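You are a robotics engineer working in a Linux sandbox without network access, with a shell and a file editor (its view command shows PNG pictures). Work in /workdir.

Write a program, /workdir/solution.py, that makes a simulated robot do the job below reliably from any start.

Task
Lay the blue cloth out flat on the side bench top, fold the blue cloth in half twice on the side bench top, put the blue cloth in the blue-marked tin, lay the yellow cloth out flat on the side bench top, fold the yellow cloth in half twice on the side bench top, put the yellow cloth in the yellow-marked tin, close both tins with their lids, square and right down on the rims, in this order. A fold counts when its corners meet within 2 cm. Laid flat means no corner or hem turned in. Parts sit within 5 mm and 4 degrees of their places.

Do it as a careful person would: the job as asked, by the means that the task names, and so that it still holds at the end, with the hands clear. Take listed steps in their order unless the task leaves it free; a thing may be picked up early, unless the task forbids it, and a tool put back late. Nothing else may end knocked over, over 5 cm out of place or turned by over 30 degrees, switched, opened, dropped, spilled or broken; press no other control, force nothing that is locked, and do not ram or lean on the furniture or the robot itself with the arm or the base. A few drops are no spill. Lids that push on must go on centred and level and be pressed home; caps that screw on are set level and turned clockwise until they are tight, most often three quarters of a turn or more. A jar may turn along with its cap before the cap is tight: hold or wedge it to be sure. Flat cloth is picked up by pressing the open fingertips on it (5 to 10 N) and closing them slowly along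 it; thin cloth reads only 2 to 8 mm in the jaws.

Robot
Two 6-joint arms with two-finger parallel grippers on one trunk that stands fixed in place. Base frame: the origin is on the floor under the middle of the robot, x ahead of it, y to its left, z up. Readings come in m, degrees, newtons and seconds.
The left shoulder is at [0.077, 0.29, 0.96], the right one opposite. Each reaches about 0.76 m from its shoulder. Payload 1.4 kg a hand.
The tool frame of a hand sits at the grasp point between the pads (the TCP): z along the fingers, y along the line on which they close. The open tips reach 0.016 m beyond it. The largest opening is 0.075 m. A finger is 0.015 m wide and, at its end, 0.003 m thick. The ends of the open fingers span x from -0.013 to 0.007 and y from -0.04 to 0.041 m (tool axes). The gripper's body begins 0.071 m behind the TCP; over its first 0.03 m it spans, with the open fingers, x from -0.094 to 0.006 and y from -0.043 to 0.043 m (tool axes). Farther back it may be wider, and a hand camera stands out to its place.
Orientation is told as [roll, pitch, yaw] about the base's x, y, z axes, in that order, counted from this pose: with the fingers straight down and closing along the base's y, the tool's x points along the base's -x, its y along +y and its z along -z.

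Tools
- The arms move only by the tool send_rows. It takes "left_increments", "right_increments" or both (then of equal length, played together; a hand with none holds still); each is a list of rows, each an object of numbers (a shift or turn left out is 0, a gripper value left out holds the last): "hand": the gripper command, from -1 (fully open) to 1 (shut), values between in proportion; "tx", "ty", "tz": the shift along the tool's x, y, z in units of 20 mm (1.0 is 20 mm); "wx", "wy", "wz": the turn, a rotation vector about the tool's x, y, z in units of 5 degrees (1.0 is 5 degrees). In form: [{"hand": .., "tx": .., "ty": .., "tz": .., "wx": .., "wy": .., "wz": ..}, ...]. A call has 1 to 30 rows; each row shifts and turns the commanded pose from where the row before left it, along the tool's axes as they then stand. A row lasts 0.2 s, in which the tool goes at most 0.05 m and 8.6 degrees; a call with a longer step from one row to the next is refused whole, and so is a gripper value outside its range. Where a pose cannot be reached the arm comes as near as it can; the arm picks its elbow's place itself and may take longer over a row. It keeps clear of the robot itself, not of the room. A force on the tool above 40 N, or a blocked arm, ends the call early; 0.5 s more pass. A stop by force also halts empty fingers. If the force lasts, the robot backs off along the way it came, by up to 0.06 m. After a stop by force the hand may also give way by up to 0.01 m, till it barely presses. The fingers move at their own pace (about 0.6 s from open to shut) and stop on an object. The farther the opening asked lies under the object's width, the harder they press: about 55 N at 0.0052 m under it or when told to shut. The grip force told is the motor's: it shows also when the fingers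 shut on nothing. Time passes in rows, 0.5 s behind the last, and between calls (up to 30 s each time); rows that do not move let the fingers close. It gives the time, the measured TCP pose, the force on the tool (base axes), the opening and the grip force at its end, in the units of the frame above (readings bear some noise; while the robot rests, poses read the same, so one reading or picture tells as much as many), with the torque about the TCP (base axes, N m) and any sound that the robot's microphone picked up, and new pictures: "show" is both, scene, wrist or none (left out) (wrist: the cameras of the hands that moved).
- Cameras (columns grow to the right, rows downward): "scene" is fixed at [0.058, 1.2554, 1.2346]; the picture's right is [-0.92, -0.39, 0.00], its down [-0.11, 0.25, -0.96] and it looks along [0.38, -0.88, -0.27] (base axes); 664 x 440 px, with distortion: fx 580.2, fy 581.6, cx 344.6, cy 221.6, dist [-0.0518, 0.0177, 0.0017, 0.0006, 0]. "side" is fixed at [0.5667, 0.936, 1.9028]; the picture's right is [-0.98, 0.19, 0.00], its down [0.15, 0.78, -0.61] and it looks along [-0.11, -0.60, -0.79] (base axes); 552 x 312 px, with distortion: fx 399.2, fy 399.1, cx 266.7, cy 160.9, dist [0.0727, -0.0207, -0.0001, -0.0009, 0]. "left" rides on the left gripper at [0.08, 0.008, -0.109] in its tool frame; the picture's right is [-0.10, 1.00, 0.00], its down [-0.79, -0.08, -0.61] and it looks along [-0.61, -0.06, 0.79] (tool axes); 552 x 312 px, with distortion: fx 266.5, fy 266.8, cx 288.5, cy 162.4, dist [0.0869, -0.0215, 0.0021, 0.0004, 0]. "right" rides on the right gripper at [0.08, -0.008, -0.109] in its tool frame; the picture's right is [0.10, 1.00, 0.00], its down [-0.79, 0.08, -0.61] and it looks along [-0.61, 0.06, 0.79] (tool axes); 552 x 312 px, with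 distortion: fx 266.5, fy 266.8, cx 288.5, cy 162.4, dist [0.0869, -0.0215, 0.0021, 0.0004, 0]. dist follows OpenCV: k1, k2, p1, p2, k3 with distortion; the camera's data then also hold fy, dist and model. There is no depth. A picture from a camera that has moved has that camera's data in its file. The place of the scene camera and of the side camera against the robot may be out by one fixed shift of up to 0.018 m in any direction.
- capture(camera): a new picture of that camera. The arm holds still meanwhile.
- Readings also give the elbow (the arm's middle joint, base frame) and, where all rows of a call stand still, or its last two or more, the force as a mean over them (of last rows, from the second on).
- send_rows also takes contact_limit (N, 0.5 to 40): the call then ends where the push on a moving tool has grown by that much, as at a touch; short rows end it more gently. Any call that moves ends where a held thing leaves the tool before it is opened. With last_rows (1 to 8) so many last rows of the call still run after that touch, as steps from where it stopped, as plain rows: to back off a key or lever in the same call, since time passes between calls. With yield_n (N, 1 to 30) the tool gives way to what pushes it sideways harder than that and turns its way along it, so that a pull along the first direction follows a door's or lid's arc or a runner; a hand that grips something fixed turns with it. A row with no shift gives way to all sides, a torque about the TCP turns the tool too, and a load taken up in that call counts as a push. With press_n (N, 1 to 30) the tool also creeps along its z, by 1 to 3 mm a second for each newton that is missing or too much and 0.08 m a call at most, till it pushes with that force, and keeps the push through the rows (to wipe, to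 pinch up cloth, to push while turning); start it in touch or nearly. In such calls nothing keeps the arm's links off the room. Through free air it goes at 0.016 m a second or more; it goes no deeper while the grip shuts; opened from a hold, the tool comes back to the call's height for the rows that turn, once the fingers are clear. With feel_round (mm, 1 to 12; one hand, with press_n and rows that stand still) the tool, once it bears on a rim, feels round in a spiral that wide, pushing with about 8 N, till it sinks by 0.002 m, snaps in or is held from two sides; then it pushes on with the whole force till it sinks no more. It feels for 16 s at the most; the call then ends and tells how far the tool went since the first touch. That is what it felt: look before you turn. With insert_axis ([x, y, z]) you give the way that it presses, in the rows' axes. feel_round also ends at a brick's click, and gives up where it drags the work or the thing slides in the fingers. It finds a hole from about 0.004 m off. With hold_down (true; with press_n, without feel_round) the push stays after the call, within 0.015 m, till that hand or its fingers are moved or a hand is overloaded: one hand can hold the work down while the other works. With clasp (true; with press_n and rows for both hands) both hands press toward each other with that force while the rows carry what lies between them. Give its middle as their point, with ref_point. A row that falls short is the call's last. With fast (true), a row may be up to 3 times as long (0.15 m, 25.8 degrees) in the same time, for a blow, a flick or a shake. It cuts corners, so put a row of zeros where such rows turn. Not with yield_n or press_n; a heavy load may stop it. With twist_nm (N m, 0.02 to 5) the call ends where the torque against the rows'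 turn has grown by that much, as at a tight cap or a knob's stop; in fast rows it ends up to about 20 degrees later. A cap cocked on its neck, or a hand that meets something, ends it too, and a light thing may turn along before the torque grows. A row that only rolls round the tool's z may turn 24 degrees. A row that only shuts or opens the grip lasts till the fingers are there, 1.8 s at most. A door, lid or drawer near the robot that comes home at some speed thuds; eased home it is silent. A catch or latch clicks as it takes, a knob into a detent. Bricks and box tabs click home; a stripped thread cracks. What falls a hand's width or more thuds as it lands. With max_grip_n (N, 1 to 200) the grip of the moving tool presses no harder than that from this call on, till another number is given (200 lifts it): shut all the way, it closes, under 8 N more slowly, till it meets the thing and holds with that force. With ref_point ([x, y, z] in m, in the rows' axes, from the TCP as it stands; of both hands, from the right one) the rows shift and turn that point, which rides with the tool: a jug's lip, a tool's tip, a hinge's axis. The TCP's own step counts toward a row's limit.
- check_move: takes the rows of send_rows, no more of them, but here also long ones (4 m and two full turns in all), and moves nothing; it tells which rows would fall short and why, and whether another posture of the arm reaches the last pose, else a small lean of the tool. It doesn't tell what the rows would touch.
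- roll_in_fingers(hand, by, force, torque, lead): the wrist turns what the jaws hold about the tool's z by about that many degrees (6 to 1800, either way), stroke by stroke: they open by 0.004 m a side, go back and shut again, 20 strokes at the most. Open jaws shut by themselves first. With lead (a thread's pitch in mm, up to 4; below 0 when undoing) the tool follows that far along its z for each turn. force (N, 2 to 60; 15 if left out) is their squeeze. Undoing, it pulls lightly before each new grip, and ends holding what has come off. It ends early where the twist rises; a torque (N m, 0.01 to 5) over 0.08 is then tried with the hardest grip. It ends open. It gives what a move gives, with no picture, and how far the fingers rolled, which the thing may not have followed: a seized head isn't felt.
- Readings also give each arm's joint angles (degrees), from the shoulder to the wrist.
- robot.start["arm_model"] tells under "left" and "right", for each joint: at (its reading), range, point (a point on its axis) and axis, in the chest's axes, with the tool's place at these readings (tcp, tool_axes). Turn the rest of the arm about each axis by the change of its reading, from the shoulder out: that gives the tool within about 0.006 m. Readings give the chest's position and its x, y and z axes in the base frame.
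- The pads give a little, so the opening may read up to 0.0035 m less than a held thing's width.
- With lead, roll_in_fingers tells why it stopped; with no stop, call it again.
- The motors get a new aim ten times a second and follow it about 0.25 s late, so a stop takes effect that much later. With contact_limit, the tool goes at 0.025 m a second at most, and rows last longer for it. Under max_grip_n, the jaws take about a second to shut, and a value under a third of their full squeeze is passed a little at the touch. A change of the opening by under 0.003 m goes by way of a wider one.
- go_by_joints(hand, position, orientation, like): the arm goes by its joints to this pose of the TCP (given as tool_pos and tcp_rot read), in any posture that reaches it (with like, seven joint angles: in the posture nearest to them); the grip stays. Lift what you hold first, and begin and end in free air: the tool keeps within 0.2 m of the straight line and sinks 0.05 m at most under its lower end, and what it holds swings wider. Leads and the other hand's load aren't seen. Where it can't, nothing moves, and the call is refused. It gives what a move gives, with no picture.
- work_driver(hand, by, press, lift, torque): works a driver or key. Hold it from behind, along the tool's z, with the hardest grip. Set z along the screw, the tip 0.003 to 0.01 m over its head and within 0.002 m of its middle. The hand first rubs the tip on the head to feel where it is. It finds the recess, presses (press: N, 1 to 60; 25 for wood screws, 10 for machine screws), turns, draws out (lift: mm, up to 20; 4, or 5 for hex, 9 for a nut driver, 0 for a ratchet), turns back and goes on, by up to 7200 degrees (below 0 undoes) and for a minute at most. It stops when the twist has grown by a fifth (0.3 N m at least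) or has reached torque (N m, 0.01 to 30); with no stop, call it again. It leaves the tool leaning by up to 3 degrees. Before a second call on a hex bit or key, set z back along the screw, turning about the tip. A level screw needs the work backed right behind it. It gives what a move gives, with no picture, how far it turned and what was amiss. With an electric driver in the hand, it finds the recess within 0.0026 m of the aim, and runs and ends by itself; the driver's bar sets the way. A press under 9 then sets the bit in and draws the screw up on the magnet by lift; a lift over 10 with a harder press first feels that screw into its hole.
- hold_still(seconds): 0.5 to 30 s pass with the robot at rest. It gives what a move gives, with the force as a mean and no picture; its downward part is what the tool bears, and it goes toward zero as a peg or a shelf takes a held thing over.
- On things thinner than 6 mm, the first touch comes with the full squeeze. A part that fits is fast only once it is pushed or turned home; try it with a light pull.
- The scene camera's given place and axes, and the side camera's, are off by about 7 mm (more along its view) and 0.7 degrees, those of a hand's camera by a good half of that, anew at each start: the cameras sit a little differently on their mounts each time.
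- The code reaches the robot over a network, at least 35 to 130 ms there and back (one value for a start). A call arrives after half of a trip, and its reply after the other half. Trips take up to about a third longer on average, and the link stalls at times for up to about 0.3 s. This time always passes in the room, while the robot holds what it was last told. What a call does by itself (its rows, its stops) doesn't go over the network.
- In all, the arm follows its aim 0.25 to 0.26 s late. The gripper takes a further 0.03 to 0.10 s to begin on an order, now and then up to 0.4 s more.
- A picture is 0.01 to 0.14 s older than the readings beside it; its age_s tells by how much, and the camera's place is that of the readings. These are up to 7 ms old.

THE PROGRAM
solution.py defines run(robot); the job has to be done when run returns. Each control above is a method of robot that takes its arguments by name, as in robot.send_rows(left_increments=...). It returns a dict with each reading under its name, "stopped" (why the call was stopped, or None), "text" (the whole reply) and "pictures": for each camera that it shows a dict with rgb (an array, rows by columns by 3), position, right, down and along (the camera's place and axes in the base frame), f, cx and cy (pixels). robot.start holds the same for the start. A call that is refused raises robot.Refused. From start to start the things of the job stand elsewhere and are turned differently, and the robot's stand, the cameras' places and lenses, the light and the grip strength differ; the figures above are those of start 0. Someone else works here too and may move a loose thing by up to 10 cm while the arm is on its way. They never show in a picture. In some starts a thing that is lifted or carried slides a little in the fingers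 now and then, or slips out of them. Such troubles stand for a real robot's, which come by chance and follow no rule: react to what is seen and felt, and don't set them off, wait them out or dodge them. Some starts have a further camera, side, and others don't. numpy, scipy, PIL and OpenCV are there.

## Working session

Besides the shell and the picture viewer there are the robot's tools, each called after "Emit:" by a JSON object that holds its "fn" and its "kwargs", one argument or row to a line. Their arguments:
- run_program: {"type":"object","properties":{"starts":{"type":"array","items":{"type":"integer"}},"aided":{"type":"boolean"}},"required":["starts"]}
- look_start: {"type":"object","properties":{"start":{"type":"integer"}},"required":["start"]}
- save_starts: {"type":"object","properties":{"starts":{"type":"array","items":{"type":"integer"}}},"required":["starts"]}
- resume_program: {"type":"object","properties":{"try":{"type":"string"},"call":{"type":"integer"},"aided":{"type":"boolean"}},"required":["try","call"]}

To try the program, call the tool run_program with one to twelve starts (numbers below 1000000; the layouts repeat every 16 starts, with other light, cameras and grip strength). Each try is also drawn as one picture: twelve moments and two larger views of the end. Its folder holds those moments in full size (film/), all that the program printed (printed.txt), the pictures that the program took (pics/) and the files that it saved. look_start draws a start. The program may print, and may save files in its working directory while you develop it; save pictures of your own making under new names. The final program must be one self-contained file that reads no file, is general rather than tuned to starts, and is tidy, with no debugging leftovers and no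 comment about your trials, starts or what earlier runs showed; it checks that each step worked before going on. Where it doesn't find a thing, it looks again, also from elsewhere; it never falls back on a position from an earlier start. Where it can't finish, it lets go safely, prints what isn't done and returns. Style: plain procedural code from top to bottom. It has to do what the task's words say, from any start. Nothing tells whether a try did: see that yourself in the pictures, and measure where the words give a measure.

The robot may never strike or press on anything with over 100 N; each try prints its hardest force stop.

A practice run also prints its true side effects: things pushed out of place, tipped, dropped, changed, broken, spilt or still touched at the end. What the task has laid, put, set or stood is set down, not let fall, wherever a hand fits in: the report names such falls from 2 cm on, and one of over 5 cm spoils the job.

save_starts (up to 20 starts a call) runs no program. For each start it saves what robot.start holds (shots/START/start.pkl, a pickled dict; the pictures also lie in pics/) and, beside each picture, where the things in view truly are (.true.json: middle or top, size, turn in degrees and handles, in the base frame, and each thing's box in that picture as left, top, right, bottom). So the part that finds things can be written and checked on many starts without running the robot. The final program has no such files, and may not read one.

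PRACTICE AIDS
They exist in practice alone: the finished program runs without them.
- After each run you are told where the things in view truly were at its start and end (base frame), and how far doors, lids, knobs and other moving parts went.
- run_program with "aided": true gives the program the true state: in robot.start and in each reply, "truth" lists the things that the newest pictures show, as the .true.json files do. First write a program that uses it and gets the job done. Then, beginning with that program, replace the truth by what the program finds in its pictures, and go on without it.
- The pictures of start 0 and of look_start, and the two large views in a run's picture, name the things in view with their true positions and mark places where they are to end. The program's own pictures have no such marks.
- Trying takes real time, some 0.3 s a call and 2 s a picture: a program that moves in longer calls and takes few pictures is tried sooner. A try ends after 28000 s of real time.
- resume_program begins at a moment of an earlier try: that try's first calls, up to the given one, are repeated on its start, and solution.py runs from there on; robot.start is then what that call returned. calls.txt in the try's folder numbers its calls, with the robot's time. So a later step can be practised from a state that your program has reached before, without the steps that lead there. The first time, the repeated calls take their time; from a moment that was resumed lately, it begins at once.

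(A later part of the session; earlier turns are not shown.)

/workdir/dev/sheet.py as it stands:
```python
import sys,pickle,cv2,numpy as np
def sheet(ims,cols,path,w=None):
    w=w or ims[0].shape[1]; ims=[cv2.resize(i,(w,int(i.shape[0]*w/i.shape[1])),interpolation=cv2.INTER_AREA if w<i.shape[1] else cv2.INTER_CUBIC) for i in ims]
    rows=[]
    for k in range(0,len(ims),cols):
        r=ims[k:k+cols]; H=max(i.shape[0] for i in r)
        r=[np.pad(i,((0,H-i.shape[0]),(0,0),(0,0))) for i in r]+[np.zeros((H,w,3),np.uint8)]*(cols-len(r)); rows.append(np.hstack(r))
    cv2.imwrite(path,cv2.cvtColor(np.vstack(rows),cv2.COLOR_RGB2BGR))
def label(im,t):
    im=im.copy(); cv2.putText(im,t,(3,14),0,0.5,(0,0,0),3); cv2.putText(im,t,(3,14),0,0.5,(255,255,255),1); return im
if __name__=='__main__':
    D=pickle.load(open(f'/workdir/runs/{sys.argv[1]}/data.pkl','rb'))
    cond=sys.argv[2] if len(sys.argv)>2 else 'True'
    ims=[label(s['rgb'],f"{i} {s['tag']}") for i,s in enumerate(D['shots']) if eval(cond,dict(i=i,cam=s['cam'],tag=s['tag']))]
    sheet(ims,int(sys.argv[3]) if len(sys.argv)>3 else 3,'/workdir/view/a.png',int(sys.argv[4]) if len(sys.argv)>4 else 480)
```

```bash
cd /workdir/dev; cat p5_flat.py p8_run.py
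```

```text
# ---------------------------------------------------------------- laying flat

SPANS = np.array([[[0, 3], [1, 2]], [[0, 1], [3, 2]], [[0, 2], [1, 3]]])  # between corners: across, along and diagonal


def spread(plan, middle):
    """Lift the cloth by the held edge and lay it down, trailing behind that edge.

    The hands come down backward, which lays out the tips that dangle beyond them.
    """
    way, gap = np.array([plan["way"], 0]), max(grip["gap"] for grip in plan["grips"].values())
    first, last = middle - way * (CLOTH / 2 + 0.07), middle + way * (CLOTH / 2 - 0.03)
    first[0] = max(first[0], STATE["near"] - 0.03, ARMS["left"]["base"][0] + 0.18)
    route = ((first + way * 0.01, 0.215), (first + way * 0.06, 0.19), (first + way * 0.12, 0.155), (last - way * 0.01, 0.036), (last, 0.026))
    if not (hang(plan, first, CLOTH + 0.03) and carry([edge_at(plan, spot + overhang(plan), up) for spot, up in route], stride=0.02)):
        return False
    outward = {hand: unit((plan["rotations"][hand] @ grip["rotation"].T @ np.r_[grip["bite"][0] - grip["bite"][1], 0])[:2])
               for hand, grip in plan["grips"].items()}
    slant = {hand: unit(way + SIDE[hand] * plan["line"]) for hand in HANDS}
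    if not carry([{hand: here(hand, 0.004, -0.02 * slant[hand]) for hand in HANDS}], stride=0.005, rest=1):
        return False
    print("laid")  #DEV
    release({hand: outward[hand] * gap / 2 + 0.022 * slant[hand] for hand in HANDS}, gap, 5)
    iron(outward)
    return rise(HANDS, 0.08, stride=0.02)


def iron(ways):
    """Brush the open fingers outward over the tips that stand up beyond them, and press those flat."""
    steps = ((0, 0.005), (0, 0.009), (0, 0.009), (0.005, 0.008), (0.01, 0.007), (0.013, 0.005), (0.013, 0.003), (0.013, 0.001))
    play({hand: [within_reach(hand, tip_pose(tip_of(measured(hand))[:2] + way * out, up, aimed(hand)[1])) for out, up in steps]
          for hand, way in ways.items()}, push=[0] * len(steps) + [1, 2], rest=3, free=False)


def draw_out(colour, shape, gap):
    """Lift the heap by a corner, or else by a tip of it, and trail it over the free part of the bench."""
    corners, (vertices, bend) = find_corners(shape), find_vertices(shape)
    options = [(grip["cost"] + 2 * (k not in corners) + (not shape["hem"][k]) + STATE["chance"].uniform(0, 0.7)
                + tried_before(grip["target"]), grip)
               for k in list(vertices[bend[vertices] > 0]) + list(range(0, len(bend), 80))
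               for grip in find_grips("left", shape, shape["outline"][k], gap)]
    if not options:
        return False
    grip = min(options, key=lambda option: option[0])[1]
    STATE["tried"].append(grip["target"])
    if not pinch(colour, {"left": grip}):
        return False
    tail, head = work_spot(colour) + [0.05, -0.1], work_spot(colour) + [-0.04, 0.17]
    rotation = attitude(np.clip(yaw_of(aimed("left")[1]), -50 * DEG, 20 * DEG))
    top = tip_pose(tail, 0.33, rotation)
    up = [here("left", 0.05), here("left", 0.2, (shape["middle"] - grip["target"]) / 2), straight(here("left", 0.33), top, 2)[0], top]
    down = [tip_pose(tail + (head - tail) * part, height, rotation) for part, height in ((0.2, 0.25), (0.9, 0.03), (1, 0.008))]
    if not (carry([{"left": pose} for pose in up], stride=0.03, rest=3) and carry([{"left": pose} for pose in down])):
        return False
    release({"left": unit(head - tail) * PINCH_GAP / 2})
    return rise(["left"], 0.08, stride=0.02)


def tried_before(target):
    """The extra cost of a target for the attempts that have just failed near it."""
    return 2.5 * sum(distance(target, tried) < 0.03 for tried in STATE["tried"])


def rated_edges(shape):
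    """Pairs of outline points to spread the cloth by, the best first: ends of a hem, or tips far apart."""
    outline, corners, (vertices, bend) = shape["outline"], find_corners(shape), find_vertices(shape)
    pairs = []
    for first, last in find_hems(shape):
        length = (last - first) % len(outline) * 0.001
        if 0.13 < length < 1.1 * CLOTH:
            loose = [k not in corners for k in (first, last)]
            pairs.append((max(CLOTH - length, 0) / 0.025 + 1.5 * sum(loose), first, last, (CLOTH - length) * (loose[1] - loose[0])))
    for a, b in itertools.combinations(vertices[bend[vertices] > 0], 2):
        length = distance(outline[a], outline[b])
        if length > 0.16:
            crosswise = length > 1.17 * CLOTH and shape["area"] > 0.42 * CLOTH ** 2
            pairs.append((10 - 8 * length + 4 * crosswise + sum(k not in corners for k in (a, b)), a, b, 0))
    return sorted([(cost + STATE["chance"].uniform(0, 0.7) + tried_before(outline[a]) + tried_before(outline[b]),
                    outline[a], outline[b], *rest) for cost, a, b, *rest in pairs], key=lambda edge: edge[0])


def find_quad(shape):
    """Corners of the four-sided figure that fits the outline: near right, far right, far left, near left."""
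    outline = shape["outline"]
    middle, _, angle = cv2.minAreaRect(outline.astype(np.float32))
    sides = []
    for normal in wrap(angle * DEG, np.pi / 2) + np.array([2, 3, 0, 1]) * np.pi / 2:
        out, along = (outline - middle) @ toward(normal), (outline - middle) @ toward(normal + np.pi / 2)
        sides.append(fit_line(outline[out.max() - out < np.minimum(along.max() - np.abs(along) - 0.01, out.max())]))
    return np.array([meeting(sides[k], sides[(k + 1) % 4]) for k in range(4)])


def off_outline(shape, points):
    return np.linalg.norm(shape["outline"] - points[:, None], axis=2).min(1)


def corner_indices(shape):
    """Indices of the outline's farthest points along its diagonals: near right, far right, far left, near left."""
    quad = find_quad(shape)
    return [(shape["outline"] @ diagonal(quad, k)).argmax() for k in range(4)]


def diagonal(quad, k):
    return unit(unit(quad[k] - quad[k - 1]) + unit(quad[k] - quad[(k + 1) % 4]))


def outline_corners(shape):
    return shape["outline"][corner_indices(shape)]


def best_view(shape, spot):
    """The view that shows the spot from nearest and steepest, with no finger in the way."""
    def merit(view):
        way = view["place"] - above(spot, 0)
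        shown = sample(view, ~grown(ARMS[view["hand"]]["fingers"], 9), grid(spot, 0.04, 0.004)).mean()
        return shown ** 8 * way[2] / (way @ way) ** 2

    return max(shape["views"], key=merit)


def tip_angle(colour, shape, tip, out):
    """The angle of the outline at a corner that points this way."""
    near = cloth_shape([best_view(shape, tip - out * 0.015)], colour, tip, 0.075, 0.002, 0.0007)
    if near is None:
        return np.pi
    reach = np.where(np.linalg.norm(near["outline"] - tip, axis=1) < 0.03, near["outline"] @ out, -1)
    steps = reach.argmax() + np.arange(-25, 26)
    outline = np.roll(near["outline"], -round(steps[reach.take(steps, mode="wrap") > reach.max() - 0.005].mean()), 0)
    return np.arccos(unit(outline[6:13].mean(0) - outline[0]) @ unit(outline[-12:-5].mean(0) - outline[0]) * 0.9999)


def corner_faults(colour, shape):
    """For each corner of a spread cloth: whether its tip curls down, which blunts it, whether it is turned in, and how far it falls short."""
    quad, corners = find_quad(shape), outline_corners(shape)
    angles = np.array([tip_angle(colour, shape, corners[k], diagonal(quad, k)) for k in range(4)])
    short = np.array([np.sort(slack(shape)[(SPANS == k).any(2)])[:2].mean() for k in range(4)])
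    print("flat? area %.2f" % (shape["area"] / CLOTH ** 2), np.round(slack(shape).ravel() * 1e3), np.round(angles / DEG), np.round(off_outline(shape, quad) * 1e3))  #DEV
    return angles > 140 * DEG, (angles > 150 * DEG) & (off_outline(shape, quad) > 0.009), short


def slack(shape):
    """By how much the corners are too close together, for each of the SPANS."""
    ends = outline_corners(shape)[SPANS]
    return CLOTH * np.sqrt([[1], [1], [2]]) - np.linalg.norm(ends[:, :, 0] - ends[:, :, 1], axis=2)


def stances(hand, spots, other):
    """Lists of poses in which the hand presses its shut fingertips on the spots, leaning away from the other place."""
    base, found = ARMS[hand]["base"], []
    far = max(spots, key=lambda spot: distance(spot, base))
    for yaw, lean in itertools.product((0, -45, 45, -90, 90), (0, 16, 32)):
        upright = tip_pose(far, 0.01, attitude(heading(far - base[:2]) + yaw * DEG))
        rotation = within_reach(hand, leant(upright, lean * DEG, heading(other - spots[0])))[1]
        poses = [tip_pose(spot, 0, rotation) for spot in spots]
        if all(leeway(hand, pose) > 0 and clear_of_tins(pose) for pose in poses):
            found.append((np.arccos(min(-rotation[2, 2], 1)) + abs(yaw) * DEG / 6, poses))
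    return found


def put_down(hand, pose, push, sweep=(0, 0)):
    """Bring the shut fingertips down on a place and press; they come in along the sweep."""
    high, *path = (within_reach(hand, (pose[0] + up * UP - back * np.r_[sweep, 0], pose[1]))
                   for back, up in ((0, 0.07), (1, 0.02), (1, 0.011), (0.7, 0.008), (0.4, 0.006), (0.1, 0.004), (0, 0)))
    if not (travel({hand: high}, gaps={hand: 0}) and move({hand: path[0]}, stride=0.02, rest=2)):
        return False
    settle({hand: path[0]}, 0.002)
    return play({hand: path[1:]}, push=[0] * 5 + [push / 2, push], rest=2, free=False)


def stroke(lines, sweeps, push):
    """Press a hand's shut fingertips on the start of each of two lines and draw them along, both at once."""
    for line in lines:
        while in_tins(line[1], 0.022) and distance(*line) > 0.004:
            line[1] += unit(line[0] - line[1]) * 0.004
    options = [(a[0] + b[0], dict(zip(hands, (a[1], b[1])))) for hands in (HANDS, HANDS[::-1]) for a, b in
               itertools.product(stances(hands[0], lines[0], lines[1][0]), stances(hands[1], lines[1], lines[0][0]))]
    for _, poses in sorted(options, key=lambda option: option[0]):
        if all(clearance({hand: within_reach(hand, (first[0] + up * UP, first[1])) for (hand, (first, _)), up in zip(poses.items(), lifts)})
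               > ARM_ROOM + 0.018 for lifts in ((0, 0), (0, 0.07), (0.08, 0.08))):
            if all(put_down(hand, poses[hand][0], push, sweep) for hand, sweep in zip(poses, sweeps)):
                play({hand: straight(*ends, 5) for hand, ends in poses.items()}, push=push, rest=2, free=False)
                print("  stroked", *[(hand[0], np.round(tip_of(a)[:2], 2), round(distance(a[0], b[0]) * 1e3), fingers(hand, tip_of(a)[:2], unit(b[0] - a[0])[:2]).split("inner")[1][:-7]) for hand, (a, b) in poses.items()])  #DEV
            rise(HANDS, 0.03, stride=0.015)
            return rise(HANDS, CLEAR, gaps=dict.fromkeys(HANDS, PINCH_GAP))
    print("no stance")  #DEV
    return False


def stretch(shape, curled):
    """Press the tips flat and draw apart those between which the cloth is slackest; tell whether the hands could.

    The fingers come in over a tip that stands up from the inside, and over one that curls down from the outside.
    """
    corners, quad, short = outline_corners(shape), find_quad(shape), slack(shape)
    worst = (short.max(1) - [0.004, 0.004, 0]).argmax() if short.max() > 0.005 else 2
    done = []
    for ends, length in zip(SPANS[worst], short[worst]):
        if length > 0.004 or curled[ends].any() or not STATE["stretches"]:
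            spots = [corners[k] - diagonal(quad, k) * 0.008 for k in ends]
            done.append(stroke([[a, a + unit(a - b) * (max(length, 0) / 2 + 0.013)] for a, b in (spots, spots[::-1])],
                               [diagonal(quad, k) * (-0.008 if curled[k] else 0.016) for k in ends], 4))
    return any(done)


def riding(hand, spot, frames):
    """Lists of poses, each with its cost, in which the hand presses on the spot while the cloth slides through the frames."""
    found = []
    for yaw, (lean, way) in itertools.product(np.arange(-180, 180, 20) * DEG, ((0, 0), (14, 180), (26, 180), (16, 120), (30, 120))):
        upright = [composed(frame, tip_pose(spot, 0, attitude(yaw))) for frame in frames]
        if all(abs(solve(hand, pose)[5]) < 115 * DEG for pose in upright):
            poses = [within_reach(hand, leant(pose, lean * DEG, -SIDE[hand] * way * DEG)) for pose in upright]
            if all(leeway(hand, pose) > 0 and clear_of_tins(pose) for pose in poses):
                found.append((max(np.arccos(min(-pose[1][2, 2], 1)) for pose in poses), poses))
    return found


def slide(goals, ahead=0.0, stride=0.014):
    """Slide the cloth on under both hands' fingertips."""
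    line = unit(tip_of(goals["left"]) - tip_of(goals["right"]))[:2]
    return move({hand: within_reach(hand, (pose[0] + [ahead, 0, 0], pose[1])) for hand, pose in goals.items()}, stride,
                push=3, slants={hand: 0.3 * SIDE[hand] * line for hand in HANDS}, rest=1, free=False)


def comb(colour, shape, k, angle):
    """Slide a corner whose tip is tucked under just past the bench's edge and back, so that the edge hooks the tip out.

    The corner then points so many degrees off straight ahead.
    """
    quad, home = find_quad(shape), work_spot(colour)
    out, middle = diagonal(quad, k), quad.mean(0)
    tip = quad[k] - out * np.clip(2 * (quad[k] - outline_corners(shape)[k]) @ out, 0.021, 0.043)
    swing = np.copysign(angle * DEG, out[1]) - heading(out)
    edge = np.array([STATE["near"] - (turn(swing * UP)[:2, :2] @ (tip - middle))[0], home[1]])
    stops = [(middle + (home - middle) * part, swing * part) for part in (0, 1 / 3, 2 / 3, 1)]
    stops += [(edge - [0.012, 0], swing), (edge - [0.04, 0], swing), (home, np.copysign(135 * DEG, out[1]) - heading(out))]
    frames = [composed((np.r_[spot, 0], turn(turned * UP)), (-np.r_[middle, 0], np.eye(3))) for spot, turned in stops]
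    options = [(a[0] + b[0], dict(zip(hands, (a[1], b[1])))) for hands in (HANDS, HANDS[::-1]) for a, b in
               itertools.product(riding(hands[0], tip - out * 0.05, frames), riding(hands[1], quad[k - 2] + out * 0.05, frames))]
    for _, paths in sorted(options, key=lambda option: option[0]):
        route, (lead, other) = [dict(zip(paths, poses)) for poses in zip(*paths.values())], paths
        lifted = [{hand: (pose[0] + up * UP, pose[1]) for (hand, pose), up in zip(route[0].items(), (0, 0.07))}]
        if all(clearance(poses) > ARM_ROOM + 0.012 for poses in route[::-1] + lifted):
            break
    else:
        print("no stance to comb", len(options))  #DEV
        return False
    print("comb", k, "swing %.0f lead %s cost %.0f" % (swing / DEG, lead, _ / DEG), np.round((tip - quad[k]) @ out * 1e3), "near", round(STATE["near"] * 1e3))  #DEV
    if all(put_down(hand, route[0][hand], 3) for hand in paths) and all(slide(goals) for goals in route[1:4]):
        for beyond in (0.004, 0.011, 0.018):
            ahead = 0.012 - beyond
            for _ in range(2):  # the hands lag behind
                slide(route[4], ahead)
                ahead = 0.012 - beyond - np.clip((tip_of(measured(lead)) - tip_of(aimed(lead)))[0], 0, 0.015)
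            slide(route[4], 0.06, 0.008)
        slide(route[3])
        slide(route[-1])
    rise(HANDS, 0.03, stride=0.015)
    rise(HANDS, CLEAR, gaps=dict.fromkeys(HANDS, PINCH_GAP))
    STATE["cloths"][colour] = around(home, 0.16)
    return True


def respread(colour, shape, edges):
    """Spread the cloth by the best of these edges, or draw it out with one hand where two get no farther.

    If the last try didn't open it, the fingers take a narrower bite, which leaves the lower layers.
    """
    stalled = shape["area"] < min(STATE["area"] + 0.05 * CLOTH ** 2, 0.6 * CLOTH ** 2)
    STATE.update(area=shape["area"], stalls=(STATE["stalls"] + 1) * stalled, stretches=0, combings=0)
    gap = 0.033 if stalled else PINCH_GAP
    plan = None if STATE["stalls"] % 3 == 2 else plan_hold(shape, edges, gap)
    if plan is None:
        done = draw_out(colour, shape, gap)
    else:
        print("plan: way", plan["way"], "cost %.1f" % plan["cost"])  #DEV
        STATE["tried"] += [grip["target"] for grip in plan["grips"].values()]
        done = pinch_both(colour, plan) and spread(plan, work_spot(colour) + [0, plan["shift"]])
    if done:
        STATE["cloths"][colour], STATE["tried"] = around(work_spot(colour), 0.16), []


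def flatten(colour, shape, tolerance):
    """Tell whether the cloth lies flat, with its tips pressed; if it doesn't, spread, comb or stretch it once."""
    edges = rated_edges(shape)[:8]
    if shape["area"] > 0.8 * CLOTH ** 2:
        (curled, tucked, short), corners, worst = corner_faults(colour, shape), outline_corners(shape), slack(shape).max()
        fault = max(worst, 0.024 * tucked.any(), 0.011 * curled.any(), (0.99 - shape["area"] / CLOTH ** 2) * CLOTH)
        if STATE["stretches"] and fault < tolerance + 0.002 * STATE["stretches"]:
            return True
        if tucked.any() and worst < 0.06 and STATE["combings"] < 1 + tucked.sum():
            STATE.update(stretches=0, combings=STATE["combings"] + 1)
            if any(comb(colour, shape, k, angle) for k in (1, 2, 0, 3)[::(-1) ** STATE["combings"]] if tucked[k] for angle in (140, 155, 125)):
                return False
        if worst < (0.025 if tucked.any() else 0.045) and STATE["stretches"] < (1 if tucked.any() else 3) and stretch(shape, curled):
            STATE["stretches"] += 1
            return False
        faults = np.maximum(3 * tucked, np.clip(short / 0.01, 0, 4)) + list(map(tried_before, corners))
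        edges = [(cost + 4, *rest) for cost, *rest in edges[:3]] + [
            (faults[ends].sum() + STATE["chance"].uniform(0, 1), *corners[ends], 0) for ends in SPANS[:2].reshape(4, 2)]
    respread(colour, shape, edges)
    return False


# ---------------------------------------------------------------- the job

def do_job():
    """Do the steps in their order; return what is left undone."""
    if not calibrate():
        return ["anything: the tins and the bench top weren't recognised"]
    find_bench(STATE["survey"])
    park(["right"])
    for colour in COLOURS:
        STATE["colour"] = colour  #DEV
        for _ in range(3):
            if colour not in STATE["cloths"]:
                search_bench()
        if not (colour in STATE["cloths"] and put_away(colour)):
            return [f"folding and putting away the {each} cloth" for each in COLOURS[COLOURS.index(colour):]] + ["closing the tins"]
    park(["left"])
    return [f"closing the {colour}-marked tin" for colour in COLOURS[::-1] if not close_tin(colour)]


def run(robot):
    set_up(robot)
    undone = do_job()
    set_down(None)
    park()
    print("not done: " + "; ".join(undone) if undone else "all steps done")
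```

```bash
cd /workdir/dev; cat p3_cloth.py; cat rec.py x_flat.py x_f2.py; cat build.py
```

```text
# ---------------------------------------------------------------- seeing cloth

CLOTH = 0.235  # side of a cloth
TIN, TIN_HEIGHT = 0.168, 0.04
MAP_STEP = 0.001
SEAM = {"blue": 0.04, "yellow": 0.025}  # least contrast of the seam along a hem


def cloth_pixels(view, colour):
    """Mask of the pixels that are more than half cloth of this colour."""
    red, green, blue = np.moveaxis(np.log(cv2.GaussianBlur(view["rgb"].astype(np.float32), (0, 0), 0.8) + 4), 2, 0)
    if colour == "blue":
        return (blue - red > 0.03) & grown(opened(tint(view, colour), 2), 3)
    wood = np.median(np.r_[0.3, (green - blue)[tint(view, "wood")][::10]])
    return (green - blue > wood + 0.24) & grown(opened(tint(view, colour), 2), 13)


def cloth_and_ground(view, colour, inside_tin=False):
    """Masks of the pixels that show this cloth and of those that show what it lies on."""
    clear = ~grown(ARMS[view["hand"]]["fingers"], 7)
    own = cloth_pixels(view, colour)
    ground = grown(opened((tint(view, "wood") | tint(view, COLOURS[colour == "blue"])) & ~own, 2), 5) | inside_tin
    return own & clear, ground & ~own & clear


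def in_tins(points, margin):
    """Mask of the points that lie over a tin or within the margin of one."""
    a, b = STATE["tins"].values()
    along = unit(b - a)
    off = points[..., :2] - (a + b) / 2
    return (np.abs(off @ along) < (distance(a, b) + TIN) / 2 + margin) & (np.abs(off @ [-along[1], along[0]]) < TIN / 2 + margin)


def find_bench(views):
    """Note the x of the bench's near and far edge, where the wood's warm colour begins and ends."""
    points = grid(np.mean(list(STATE["tins"].values()), axis=0) + [0, 0.18], 0.42, 0.002)[:, 180:240]
    steps, seen = 0, 0
    for view in views:
        clear = sample(view, ~grown(ARMS[view["hand"]]["fingers"] | tint(view, "blue") | tint(view, "yellow"), 9), points) > 0.99
        warmth = sample(view, np.log((view["rgb"][..., 0] + 10.0) / (view["rgb"][..., 2] + 10.0)), points)
        steps += ((warmth[4:] - warmth[:-4]) * clear[4:] * clear[:-4]).sum(1)
        seen += (clear[4:] * clear[:-4]).sum(1)
    steps, x, half = ndimage.gaussian_filter1d(steps / (seen + 60), 1), points[2:-2, 0, 0], len(points) // 2
    STATE["near"], STATE["far"] = x[steps[:half].argmax()], x[half + steps[half:].argmin()]


def cloth_shape(views, colour, middle, half=0.26, height=0.001, step=MAP_STEP, inside_tin=False):
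    """The cloth's footprint as the views agree on it, or None."""
    points = grid(middle, half, step, height)
    cloth, bare = np.sum([[sample(view, mask, points) for mask in cloth_and_ground(view, colour, inside_tin)] for view in views], axis=0)
    share = cloth / np.maximum(cloth + bare, 0.9)
    mask = cv2.GaussianBlur(share, (0, 0), 0.8) > 1 - 0.5 / np.sqrt(np.maximum(cloth + bare, 1))
    parts = blobs(closed(mask, 3) & (in_tins(points, 0.0) == inside_tin), 0.0008 / step ** 2)
    if not parts:
        return None
    contour = max(cv2.findContours(parts[0].astype(np.uint8), cv2.RETR_EXTERNAL, cv2.CHAIN_APPROX_NONE)[0], key=len)[:, 0]
    ring = ndimage.gaussian_filter1d(points[contour[:, 1], contour[:, 0], :2], 1.0, axis=0, mode="wrap")
    ring = np.vstack([ring, ring[:1]])
    length = np.r_[0, np.cumsum(np.linalg.norm(np.diff(ring, axis=0), axis=1))]
    outline = np.stack([np.interp(np.arange(0, length[-1], 0.001), length, ring[:, k]) for k in (0, 1)], -1)
    filled = ndimage.binary_fill_holes(parts[0])
    return dict(outline=outline, points=points[..., :2], mask=filled, area=filled.sum() * step ** 2,
                middle=points[filled][:, :2].mean(0), bare=bare)


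def cross(a, b):
    return a[..., 0] * b[..., 1] - a[..., 1] * b[..., 0]


def fit_line(points):
    """A point on the best line, its direction from the first point to the last, and the scatter about it."""
    middle = points.mean(0)
    way = np.linalg.svd(points - middle, full_matrices=False)[2][0]
    return middle, way * np.sign(way @ (points[-1] - points[0])), cross(points - middle, way).std()


def meeting(a, b):
    """Where two lines (point, direction) meet."""
    return a[0] + a[1] * cross(b[0] - a[0], b[1]) / (cross(a[1], b[1]) or 1e-9)


def along_ring(values, width, axis=0):
    return ndimage.gaussian_filter1d(np.asarray(values, float), width, axis=axis, mode="wrap")


def stitch_brightness(view, colour):
    """A picture in which the pale thread stands out from the cloth."""
    return np.log(view["rgb"] @ ([0.6, 0.4, 0.0] if colour == "blue" else [0.0, 0.3, 0.7]) + 5)


def stitching(view, colour, outline):
    """For each point of the outline, the contrast of a hem's seam just inside it, and how well the view shows that."""
    tangent = np.roll(outline, -4, 0) - np.roll(outline, 4, 0)
    inward = np.c_[-tangent[:, 1], tangent[:, 0], np.zeros(len(outline))] / np.linalg.norm(tangent, axis=1)[:, None]
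    points = np.c_[outline, np.full(len(outline), STATE["bench_z"] + 0.001)]
    depths = np.arange(-0.008, 0.008, 0.0005)[:, None, None]
    cloth = cloth_pixels(view, colour)
    edge = along_ring(0.008 - sample(view, cloth, points + depths * inward).sum(0) * 0.0005, 2)
    across = points + (depths + 0.006 + edge[:, None]) * inward
    shown = sample(view, ~grown(ARMS[view["hand"]]["fingers"], 5), across).min(0) * (np.abs(edge) < 0.007)
    profile = along_ring(sample(view, stitch_brightness(view, colour), across), 4, axis=1)
    ridge = (profile[11:19] - np.maximum(profile[6:14], profile[16:24])).max(0)
    way = view["place"] - points
    return ridge, ndimage.minimum_filter1d(shown, 13, mode="wrap") * way[:, 2] * 0.25 ** 3 / (way * way).sum(1) ** 2


def read_hems(shape, views, colour):
    """Mark the points of the outline that are hem and not fold."""
    ridge, weight = np.array([stitching(view, colour, shape["outline"]) for view in views]).transpose(1, 0, 2)
    shape["views"], shape["shown"] = views, weight.sum(0)
    shape["seam"] = (np.clip(ridge / SEAM[colour], -1, 3) * weight).sum(0) / (shape["shown"] + 0.01)
    shape["hem"] = shape["seam"] > 0.8


def find_vertices(shape):
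    """Indices of the outline's kinks, and the angle by which it turns left at each of its points."""
    outline = shape["outline"]
    ahead, behind = np.roll(outline, -12, 0) - outline, outline - np.roll(outline, 12, 0)
    bend = along_ring(np.arctan2(cross(behind, ahead), (ahead * behind).sum(1)), 1)
    size = np.abs(bend)
    return np.nonzero((size > 35 * DEG) & (size == ndimage.maximum_filter1d(size, 17, mode="wrap")))[0], bend


def find_corners(shape):
    """Indices of the cloth's own corners on the outline: two hems meet there at about a right angle."""
    vertices, bend = find_vertices(shape)
    return [k for k in vertices if 60 * DEG < bend[k] < 112 * DEG
            and all(shape["hem"].take(k + way * np.arange(8, 20), mode="wrap").mean() > 0.5 for way in (1, -1))]


def find_hems(shape):
    """Stretches (first index, last index) of the outline that run along one hem."""
    count = len(shape["outline"])
    hem = ndimage.grey_closing(shape["hem"].astype(np.uint8), 19, mode="wrap") > 0
    hem[find_vertices(shape)[0]] = False
    breaks = np.nonzero(~hem)[0]
    return [(first, last) for first, last in zip(breaks, np.roll(breaks, -1)) if (last - first) % count > 30]


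def plan_views(hand, targets, count, sharp):
    """Poses from which the hand's camera sees the targets steeply and from different sides; sharp asks for near ones."""
    rng = STATE["chance"]
    middle = (targets.min(0) + targets.max(0)) / 2
    points = np.c_[targets, np.full(len(targets), STATE["bench_z"])]
    out = heading(middle - ARMS[hand]["base"][:2])
    clear = np.pad(~grown(ARMS[hand]["fingers"], 25)[12:-12, 12:-12], 12).astype(np.float32)
    options = []
    for _ in range(2500):
        aim = above(middle + rng.uniform(0, 0.7) * (targets[rng.integers(len(targets))] - middle), 0)
        upright = aim, attitude(out + rng.uniform(-100, 100) * DEG, rng.uniform(-36, 10) * DEG)
        rotation = leant(upright, max(rng.uniform(-20, 45), 0) * DEG, out)[1]
        pose = viewing_pose(hand, aim, rng.uniform(0.21, 0.45), rotation, rng.uniform(-0.36, -0.2))
        if pose[0][2] < STATE["bench_z"] + CLEAR + 0.005 or leeway(hand, pose) < 2.5 * DEG:
            continue
        view = dict(ARMS[hand]["lens"])
        view["place"], view["axes"] = lens_pose(hand, pose)
        reach = np.linalg.norm(view["place"] - points, axis=1)
        steep = (view["place"][2] - aim[2]) / reach
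        options.append((pose, view["place"], sample(view, clear, points[None])[0] * steep * (0.21 / reach) ** (1.5 if sharp else 0.3)))
        if len(options) == 250:
            break
    poses, places, wanted = [], [], np.ones(len(targets))
    for _ in range(count if options else 0):
        pose, place, seen = max(options, key=lambda o: (o[2] @ wanted) * (0.1 + min([0.12] + [distance(o[1], p) for p in places])))
        poses.append(pose)
        places.append(place)
        wanted *= np.exp(-2.5 * seen)
    poses.sort(key=lambda pose: solve(hand, pose)[5])
    return poses if ARMS[hand]["joints"][5] < 0 else poses[::-1]


def views_of(hand, targets, count, sharp=False):
    return [look(hand) for pose in plan_views(hand, targets, count, sharp) if travel({hand: pose}, gaps={hand: OPEN}, rest=2)]


def around(middle, radius):
    return np.array([middle[:2] + radius * toward(angle) for angle in np.arange(0, 360, 20) * DEG])


def survey_cloth(colour, height=0.001):
    """Look at the cloth until all of its outline has been seen from close by."""
    targets, views, shape = STATE["cloths"][colour], [], None
    for count in (2, 3, 2, 2):
        views += views_of("left", targets, count, shape is not None)
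        middle, rough = (targets.mean(0), True) if shape is None else (shape["middle"], False)
        shape = cloth_shape(views, colour, middle, height=height) if views else None
        if shape is None:
            search_bench()
            targets = STATE["cloths"][colour]
            continue
        read_hems(shape, views, colour)
        STATE["cloths"][colour] = targets = shape["outline"][::20]
        if not rough:
            targets = shape["outline"][shape["shown"] < 0.05][::8]
            if len(targets) < 8:
                break
    return shape


def find_cloths(views):
    """Note roughly where the cloths lie."""
    middle = np.mean(list(STATE["tins"].values()), axis=0)
    for colour in COLOURS:
        shape = cloth_shape(views, colour, middle + [0, 0.35], 0.5, 0.01, 0.004)
        if shape is not None:
            STATE["cloths"][colour] = shape["outline"][::25]


def search_bench():
    """Sweep the left hand's camera along the bench for the cloths."""
    x = (STATE["near"] + STATE["far"]) / 2
    y = max(tin[1] for tin in STATE["tins"].values())
    find_cloths([view for spot in ([x - 0.1, y + 0.3], [x - 0.1, y + 0.52], [x + 0.08, y + 0.5])
                 for view in views_of("left", around(np.array(spot), 0.15), 1)])

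# ================= DEV ONLY =================
import os, pickle, time, sys, traceback, builtins, copy
REC = dict(views=[], calls=[], notes=[])
START = int(os.getcwd().split('start')[-1].split('_')[0]) if 'start' in os.getcwd() else -1
_T0 = time.time()
def print(*a, **k):
    with open('log.txt', 'a') as f:
        builtins.print('[%d %.0fs %.0fr]' % (len(REC['calls']), STATE['reply']['time'] if 'reply' in STATE else 0, time.time() - _T0), *a, file=f)
np.set_printoptions(precision=3, suppress=True, linewidth=200)
class Rec:
    def __init__(s, robot): s.r = robot; s.start = robot.start; s.Refused = robot.Refused
    def __getattr__(s, name):
        def call(**k):
            try: out = getattr(s.r, name)(**k)
            except s.r.Refused:
                print('refused',name); raise
            REC['calls'].append(dict(name=name, out={a: b for a, b in out.items() if a not in ('pictures', 'text', 'truth')}, cmd={h:ARMS[h]['command'] for h in ARMS},by=[f.name for f in traceback.extract_stack()[-6:-1]]))
            if name == 'capture': REC['truth'] = out.get('truth')
            for line in out['text'].splitlines():
                if 'sound' in line or 'heard' in line or 'short' in line: print('   >>', line[:200])
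            return out
        return call
_look = look
def keep(v, tag):
    d = {k: x for k, x in v.items() if k != 'rgb'}
    d.update(png=cv2.imencode('.png', v['rgb'])[1], tag=tag, colour=STATE.get('colour'), truth=REC.get('truth'), call=len(REC['calls']), time=STATE['reply']['time']); v['id'] = d['id'] = len(REC['views']); REC['views'].append(d)
def look(hand, tag=None):
    v = _look(hand); v['truth'] = REC.get('truth')
    keep(v, tag or '/'.join(f.name for f in traceback.extract_stack()[-4:-1] if f.name[0] != '<')); return v
def snap(cam, tag=''):
    v = dict(STATE['robot'].capture(camera=cam)['pictures'][cam]); v['hand'] = cam; keep(v, tag); return v
def truth(name, cam='side', tag=None):
    for c in (cam, 'scene'):
        if c not in STATE['robot'].start['pictures'] and c == 'side' and not REC.get('resumed'): continue
        if tag: snap(c, tag)
        else: STATE['robot'].capture(camera=c)
        t = [t for t in REC['truth'] or [] if t['name'] == name]
        if t: return t if 'lid' in name else t[0]
def mark(name):
    STATE['reply'] = STATE['robot'].hold_still(seconds=0.5)
    n = len(REC['calls']) + REC.get('base', 0)
    pickle.dump(dict(ARMS=ARMS, STATE={k: v for k, v in STATE.items() if k not in ('robot', 'survey')}, n=n), open(f'mark_{n}.pkl', 'wb')); print('MARK', name, n)
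def restore(robot, path):
    d = pickle.load(open('/workdir/runs/' + path, 'rb')); ARMS.update(d['ARMS']); STATE.update(d['STATE'], robot=robot); STATE.setdefault('tried',[]); STATE.setdefault('stretches',0); STATE.setdefault('combings',0); STATE.setdefault('deeper',0); STATE.setdefault('lids',{}); STATE.setdefault('closed',[]); REC.update(base=d['n'], resumed=True)
def dump():
    print('cpu %.0f'%time.process_time())
    pickle.dump(dict(REC, ARMS=ARMS, STATE={k: v for k, v in STATE.items() if k not in ('robot', 'survey')}), open('data.pkl', 'wb'))
def frame_fix(robot):
    T={t['name']:t for t in robot.start.get('truth') or []}
    if 'blue-marked tin' not in T or 'yellow-marked tin' not in T: return
    a,b=(np.array(T[c+'-marked tin']['top'][:2]) for c in COLOURS); p,q=(STATE['tins'][c] for c in COLOURS)
    R=turn(UP*(heading(q-p)-heading(b-a)))[:2,:2]; STATE['fix']=(R,(p+q)/2-R@(a+b)/2)
def mine(P):
    P=np.array(P,float); R,t=STATE['fix']; return np.concatenate([P[...,:2]@R.T+t,P[...,2:]-0.73],-1)
def DEV(tag,grip=None):
    if grip is not None and 'target' not in grip: return
    t=truth(STATE['colour']+' cloth',tag=None if grip is not None else tag,cam='side' if grip is not None else 'scene') if 'fix' in STATE else None
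    c=np.full((4,3),np.nan) if t is None else mine(t['own_corners'])
    if grip is not None:
        d=np.linalg.norm(c[:,:2]-grip['target'],axis=1); r=STATE['reply']
        print('  pinch',tag,np.round(grip['target'],2),'yaw %.0f lean %.0f'%(grip['yaw']/DEG,np.arccos(-grip['rotation'][2,2]*.99999)/DEG),'corner',d.argmin(),'off %.0f'%(d.min()*1e3),fingers(tag,grip['bite'][1] if grip['layers'] else np.mean(grip['bite'],0),unit(grip['bite'][1]-grip['bite'][0])))
    elif t is not None and tag!='taut': print(tag,'open',t['lies_open'],'top %.0f'%((t['top_z']-.73)*1e3),'sides',np.round(np.linalg.norm(c-np.roll(c,1,0),axis=1)*1e3),'diag',np.round(np.linalg.norm(c[:2]-c[2:],axis=1)*1e3),'z',np.round(c[:,2]*1e3))
    return t
_cloth_shape=cloth_shape
def cloth_shape(views,*a,**k):
    s=_cloth_shape(views,*a,**k); REC.setdefault('shapes',[]).append(([v.get('id') for v in views],a,k,sys._getframe(1).f_code.co_name)); return s
def begin(robot):
    set_up(robot); calibrate(); frame_fix(robot); find_bench(STATE['survey']); park(['right']); search_bench(); print('bench',STATE['near'],STATE['far'],{c:o.mean(0) for c,o in STATE['cloths'].items()}); mark('cal')
def rep(tag):
    n=STATE['colour']+' cloth'; t=truth(n,cam='scene',tag=tag) or truth(n) or truth(n,cam='right')
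    if not t: return print(tag,'no truth')
    c=mine(t['own_corners'])*1e3; d=np.linalg.norm(c[:,None]-c,axis=2); I=lambda v:str(np.round(v).astype(int).tolist()).replace(' ','')
    if d.max()>130:
        P=min([((0,1),(3,2)),((0,3),(1,2))],key=lambda P:d[P[0]]+d[P[1]]); P=sorted(P,key=lambda p:-c[p[0],1]); s='pairs '+' '.join('%.0f %s+%s'%(d[p],I(c[p[0]]),I(c[p[1]]-c[p[0]])) for p in P)
    else: s='all %.0f at %s %s'%(d.max(),I(c.mean(0)[:2]),I(c-np.r_[c.mean(0)[:2],0]))
    print(tag,s,'top %.0f'%((t['top_z']-.73)*1e3),t.get('lies_open'),*[I((tip_of(measured(h))-above([0,0],0))*1e3)+'%.1f'%(STATE['reply'][h+'_finger_gap']*1e3) for h in HANDS if ARMS[h]['gap']==0])
    return t
def MARK(plan):
    STATE['plan']=plan; rep('pinched'); mark('pinched'); return True
def variant():
    import fcntl
    with open('/workdir/dev/queue.txt','r+') as f:
        fcntl.flock(f,fcntl.LOCK_EX); L=f.read().splitlines(); f.seek(0); f.truncate(); f.write('\n'.join(L[1:]))
    print('VARIANT',L[0]); return eval('dict(%s)'%L[0])
def fingers(hand,origin,inward):
    p=measured(hand); r=STATE['reply']; g=r[hand+'_finger_gap']; y=p[1][:,1]*np.sign(p[1][:2,1]@inward); t=tip_of(p)-above(origin,0)
    o,i=t-y*g/2,t+y*g/2; F=np.array(r[hand+'_contact_force']); T=np.array(r[hand+'_ft_torque'])
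    return 'gap %.1f tilt %.1f outer %.0f,%.1f inner %.0f,%.1f F %.0f,%.0f T %.2f'%(g*1e3,np.arcsin(y[2])/DEG,o[:2]@inward*1e3,o[2]*1e3,i[:2]@inward*1e3,i[2]*1e3,F[:2]@inward,F[2],T[:2]@[inward[1],-inward[0]])
def LREP(tag,grip,colour=None):
    lid=composed(measured('right'),inverse(grip)); T={}
    for cam in ('right','left'):
        STATE['robot'].capture(camera=cam)
        for t in REC['truth'] or []: T.setdefault(t['name'],[]).append(t)
        if 'square tin lid' in T and 'strapped tin pair' in T: break
    if 'square tin lid' not in T: return print(tag,'no truth')
    t=min(T['square tin lid'],key=lambda t:distance(mine(t['centre']),lid[0])); c=lid[0]+lid[1][:,2]*.0175-above([0,0],0); r=STATE['reply']
    s='%s true-mine %s yaw %.1f tilt %s gap %.1f F %s'%(tag,np.round((mine(t['centre'])-c)*1e3),wrap(t['yaw']*DEG+heading(STATE['fix'][0][:,0])-heading(lid[1][:,0]),np.pi/2)/DEG,t['tilt'],r['right_finger_gap']*1e3,np.round(r['right_contact_force']))
    if colour and 'strapped tin pair' in T:
        p=T['strapped tin pair'][0]; q=np.array(p['centre'][:2])+toward(p['yaw']*DEG+np.pi/2)*(.091 if colour=='yellow' else -.091)
        s+=' | off tin %s z %.0f yaw %.0f pair %s %s'%(np.round((t['centre'][:2]-q)*1e3),(t['centre'][2]-.7475)*1e3,wrap(t['yaw']-p['yaw'],90),p['centre'][:2],p['yaw'])
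    print(s)
def restore_at(robot,run,n):
    d=pickle.load(open(f'/workdir/runs/{run}/data.pkl','rb')); ARMS.update(d['ARMS']); STATE.update(d['STATE'],robot=robot,reply=robot.start,tried=[]); REC.update(base=n,resumed=True)
    k=n-d.get('base',0)
    while 'left_tool_pos' not in d['calls'][k-1]['out']: k-=1
    STATE['reply']=dict(d['calls'][k-1]['out'],text='')
    for h in HANDS: ARMS[h].update(command=d['calls'][k-1]['cmd'][h],going=np.zeros(6),gap=OPEN,adrift=False); take_reading(h)
    t=truth(STATE['colour']+' cloth'); c=mine(t['own_corners'])[:,:2]; STATE['cloths'][STATE['colour']]=around(c.mean(0),0.15)
def EAR(tag):
    n=STATE['colour']+' cloth'; t=truth(n,cam='scene',tag='ear '+tag) or truth(n)
    if not t: return
    c=mine(t['own_corners'])*1e3; k=1 if c[1,0]<c[3,0] else 3
    print(' ear',tag,'x %.0f z %.0f diag %.0f'%(c[k,0]-STATE['near']*1e3,c[k,2],np.linalg.norm(c[1]-c[3])),'lag',[round((tip_of(measured(h))-tip_of(aimed(h)))[0]*1e3) for h in HANDS])

LIMIT=1100
def OVER(): return STATE['reply']['time']>LIMIT
def run(robot):
    begin(robot)
    for colour in COLOURS[::1-2*(START//16%2)]:
        STATE['colour']=colour; print('COLOUR',colour)
        if not put_away(colour): break

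def OVER(): return False
V=dict(part=.22,g2=.038,over=.004,tilt=(-2.7,-2.7),lead=(.2,.2),g4=.044,stow=1,iron=1,slow=2,p4=.4,n4=9)
def run(robot):
    V.update(variant()); restore(robot,V['at']); shape=STATE['shape']; colour=STATE['colour']; rep('start')
    if not second_fold(colour,shape): return
    shape=survey_cloth(colour); STATE['shape']=shape; fold_fault(shape,2); mark('two')
    if V['stow'] and stow(colour,shape): views_of('right',around(STATE['tins'][colour],0.08),2,True)
import sys,glob
src=''.join(open(f).read() for f in sorted(glob.glob('/workdir/dev/p[0-9]_*.py')))
open('/workdir/dev/lib.py','w').write(src)
if len(sys.argv)>1 and sys.argv[1]=='lib': sys.exit()
if len(sys.argv)>1:
    src+=open('/workdir/dev/rec.py').read()+open(f'/workdir/dev/{sys.argv[1]}.py').read()+'''
_run = run
def run(robot):
    try: _run(Rec(robot))
    except Exception: print(traceback.format_exc()); builtins.print('CRASH', traceback.format_exc()[-300:])
    finally: dump()
'''
if len(sys.argv)==1: src='\n'.join(l for l in src.split('\n') if not l.endswith('#DEV'))
open('/workdir/solution.py','w').write(src.rstrip()+'\n'); compile(src,'s','exec')
```

```bash
cd /workdir/dev; cat t_k.py t_j.py; cat off.py | head -30; cat ed.py; cat O; nproc; free -g | head -2
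```

```text
from off import *
for a in sys.argv[1:]:
    r,h,k0,k1=a.split(':'); D=pickle.load(open(f'/workdir/runs/{r}/data.pkl','rb')); ARMS.update(D['ARMS']); STATE.update(D['STATE']); C=D['calls']; last=0
    for k in range(int(k0),int(k1)):
        c=C[k]
        if c['name']!='send_rows': continue
        q=solve(h,read_pose(c['out'],h)); print(k,'/'.join(c['by'][-3:-1])[:22].ljust(22),'moved',np.round((q-last)/DEG,1),'lag',np.round((solve(h,c['cmd'][h])-q)/DEG,1),np.round((tip_of(true_pose(h,q,0))-[0,0,STATE['bench_z']])*1e3)); last=q
from off import *
for r in sum([runs(p) for p in sys.argv[1].split(',')],[]):
    D=pickle.load(open(f'/workdir/runs/{r}/data.pkl','rb')); V=D['views']; on=0; ARMS.update(D['ARMS']); STATE.update(D['STATE']); C=D['calls']
    if 'fix' not in D['STATE']: continue
    R,tt=STATE['fix']
    I=lambda v:str(np.round(v*1e3).astype(int).tolist()).replace(' ','')
    def tip(k):
        return tip_of(true_pose('left',solve('left',read_pose(C[k]['out'],'left')),0))-[0,0,STATE['bench_z']]
    for v in V:
        t=v['colour'] and tr(v,v['colour']+' cloth')
        if not t: continue
        c=np.array(t['own_corners'])-[0,0,.73]; c[:,:2]=c[:,:2]@R.T+tt
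        if v['tag']=='fold1': o=np.argsort(-c[:,1]); b=c[o[:2]].mean(0); e=c[o[2:]].mean(0); w=unit(b-e); M=turn(UP*(heading(w)-np.pi/2)); on=1; k0=v['call']
        if on and v['tag']=='fold2':
            K=[k for k in range(k0,v['call']) if C[k]['name']=='send_rows']
            a=[k for k in K if 'shut_on' in C[k]['by'] and 'approach' in C[k-1]['by']][-1]; s=[k for k in K if C[k]['by'][-2]=='shut_on'][-1]; z=[k for k in K if C[k]['by'][-3:-1]==['second_fold','carry']][-2]
            m=max(n for n in (int(f.split('_')[-1][:-4]) for f in glob.glob(f'/workdir/runs/{r}/mark_*')) if n<a); sh=pickle.load(open(f'/workdir/runs/{r}/mark_{m}.pkl','rb'))['STATE']['shape']
            q=find_quad(sh); way=unit(q[3]-q[0]); W=turn(UP*(heading(way)-np.pi/2))[:2,:2]
            start=tip(a)[:2]+way*C[a]['out']['left_finger_gap']/2; end=start+way*(2*((q[0]+q[3])/2-start)@way+.002)
            print(r[2]+r[9:],v['colour'][0],'way %.1f far %.1f'%((heading(way)-heading(w))/DEG,(heading(q[2]-q[1])-heading(w))/DEG),'q0',I((q[0]-e[:2])@W),'q3',I((q[3]-b[:2])@W),'track',I((tip(z)[:2]-end)@W),'cmd',I((tip_of(C[z]['cmd']['left'])-tip_of(read_pose(C[z]['out'],'left')))),'cuts',sum(bool(C[k]['out']['stopped']) for k in K)); on=0
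import sys,glob,pickle,os; sys.path.insert(0,'/workdir/dev')
import lib; from lib import *
from sheet import sheet,label
np.set_printoptions(precision=3,suppress=True,linewidth=200)
def runs(pat): return sorted(os.path.basename(os.path.dirname(f)) for f in glob.glob(f'/workdir/runs/{pat}*/data.pkl'))
def load(run):
    D=pickle.load(open(f'/workdir/runs/{run}/data.pkl','rb')); ARMS.update(D['ARMS']); STATE.clear(); STATE.update(D['STATE'])
    for v in D['views']: v['rgb']=cv2.imdecode(v['png'],1)
    return D
def tr(v,name):
    t=[t for t in v['truth'] or [] if t['name']==name]; return t[0] if t else None
if __name__=='__main__':
    ims=[]
    for r in (runs(sys.argv[1][:-1]) if sys.argv[1][-1]=='*' else sys.argv[1].split(',')):
        D=load(r); cond=sys.argv[2] if len(sys.argv)>2 else 'True'
        ims+=[label(s['rgb'],f"{r[4:]} {i} {s['tag'][-30:]}") for i,s in enumerate(D['views']) if eval(cond,dict(i=i,n=len(D['views']),cam=s['hand'],tag=s['tag'],call=s['call']))]
    sheet(ims,int(sys.argv[3]) if len(sys.argv)>3 else 3,'/workdir/view/a.png',int(sys.argv[4]) if len(sys.argv)>4 else 480)
import re
def sub(f,a,b):
    s=open(f).read(); assert s.count(a)==1,(f,a,s.count(a)); open(f,'w').write(s.replace(a,b))
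def fn(f,name,new):
    s=open(f).read(); m=re.search(r'^def %s\(.*?(?=^\S|\Z)'%name,s,re.S|re.M); assert m,name
    open(f,'w').write((s[:m.start()]+(new.strip('\n')+'\n\n\n' if new else '')+s[m.end():]).rstrip('\n')+'\n')
#!/usr/bin/env python3
import sys,re
for s in sys.argv[2:]:
    out='== '+s
    for l in open(f'/workdir/runs/{sys.argv[1]}_start{s}/log.txt'):
        m=re.match(r'\[(\d+) (\d+)s \d+r\] *(.*)',l)
        if not m: out+='\n'+l.rstrip() if 'Error' in l else ''; continue
        t=re.sub(r'\[ +','[',re.sub(r' +',' ',re.sub(r'\.(?=[ \]])','',m[3]))).replace('-0 ','0 ')
        if t.startswith('state'):
            a=float(t.split()[2]); out+=('\n' if a>.78 else ' |')+'%s S%.0f'%(int(m[1])+1,a*100)+(' z'+t.split(' z ')[1] if a>.78 else '')
        elif t.startswith('flat?'):
            g=re.findall(r'\[(.*?)\]',t); out+=' w%d a[%s] g[%s]'%(max(map(int,g[0].split())),g[1],g[2])
        elif t.startswith('plan'): out+=' P%s/%.0f'%(t.split()[2].replace('-1','-').replace('1','+'),float(t.split()[4]))
        elif "isn't where" in t: out+=' IS'+''.join(x[0] for x in t.split()[-2:])
        elif t.startswith('stroked'): out+=' str'
        elif t.startswith('pinch '): out+=' '+t.split()[1][0]+t.split('gap ')[1].split()[0]
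        elif t=='laid': out+=' L'
        elif t.startswith('comb'): out+=' comb'+t.split()[1]
        elif t.startswith(('fold1','drawn','stowed')): out+='\n   '+t.split(' top')[0]
        elif t.startswith(('no stance','extent','left behind','in tin','laid back','COLOUR','lid corners','NOTE','not done','all steps')): out+=' '+t.replace('extent','E').replace('left behind','LB')
        elif 'cut short' in t and 'left the tool' not in t: out+=' CUT'+('F' if 'force' in t else 'R')
    print(out)
2
               total        used        free      shared  buff/cache   available
Mem:               3           0           2           0           1           3
```

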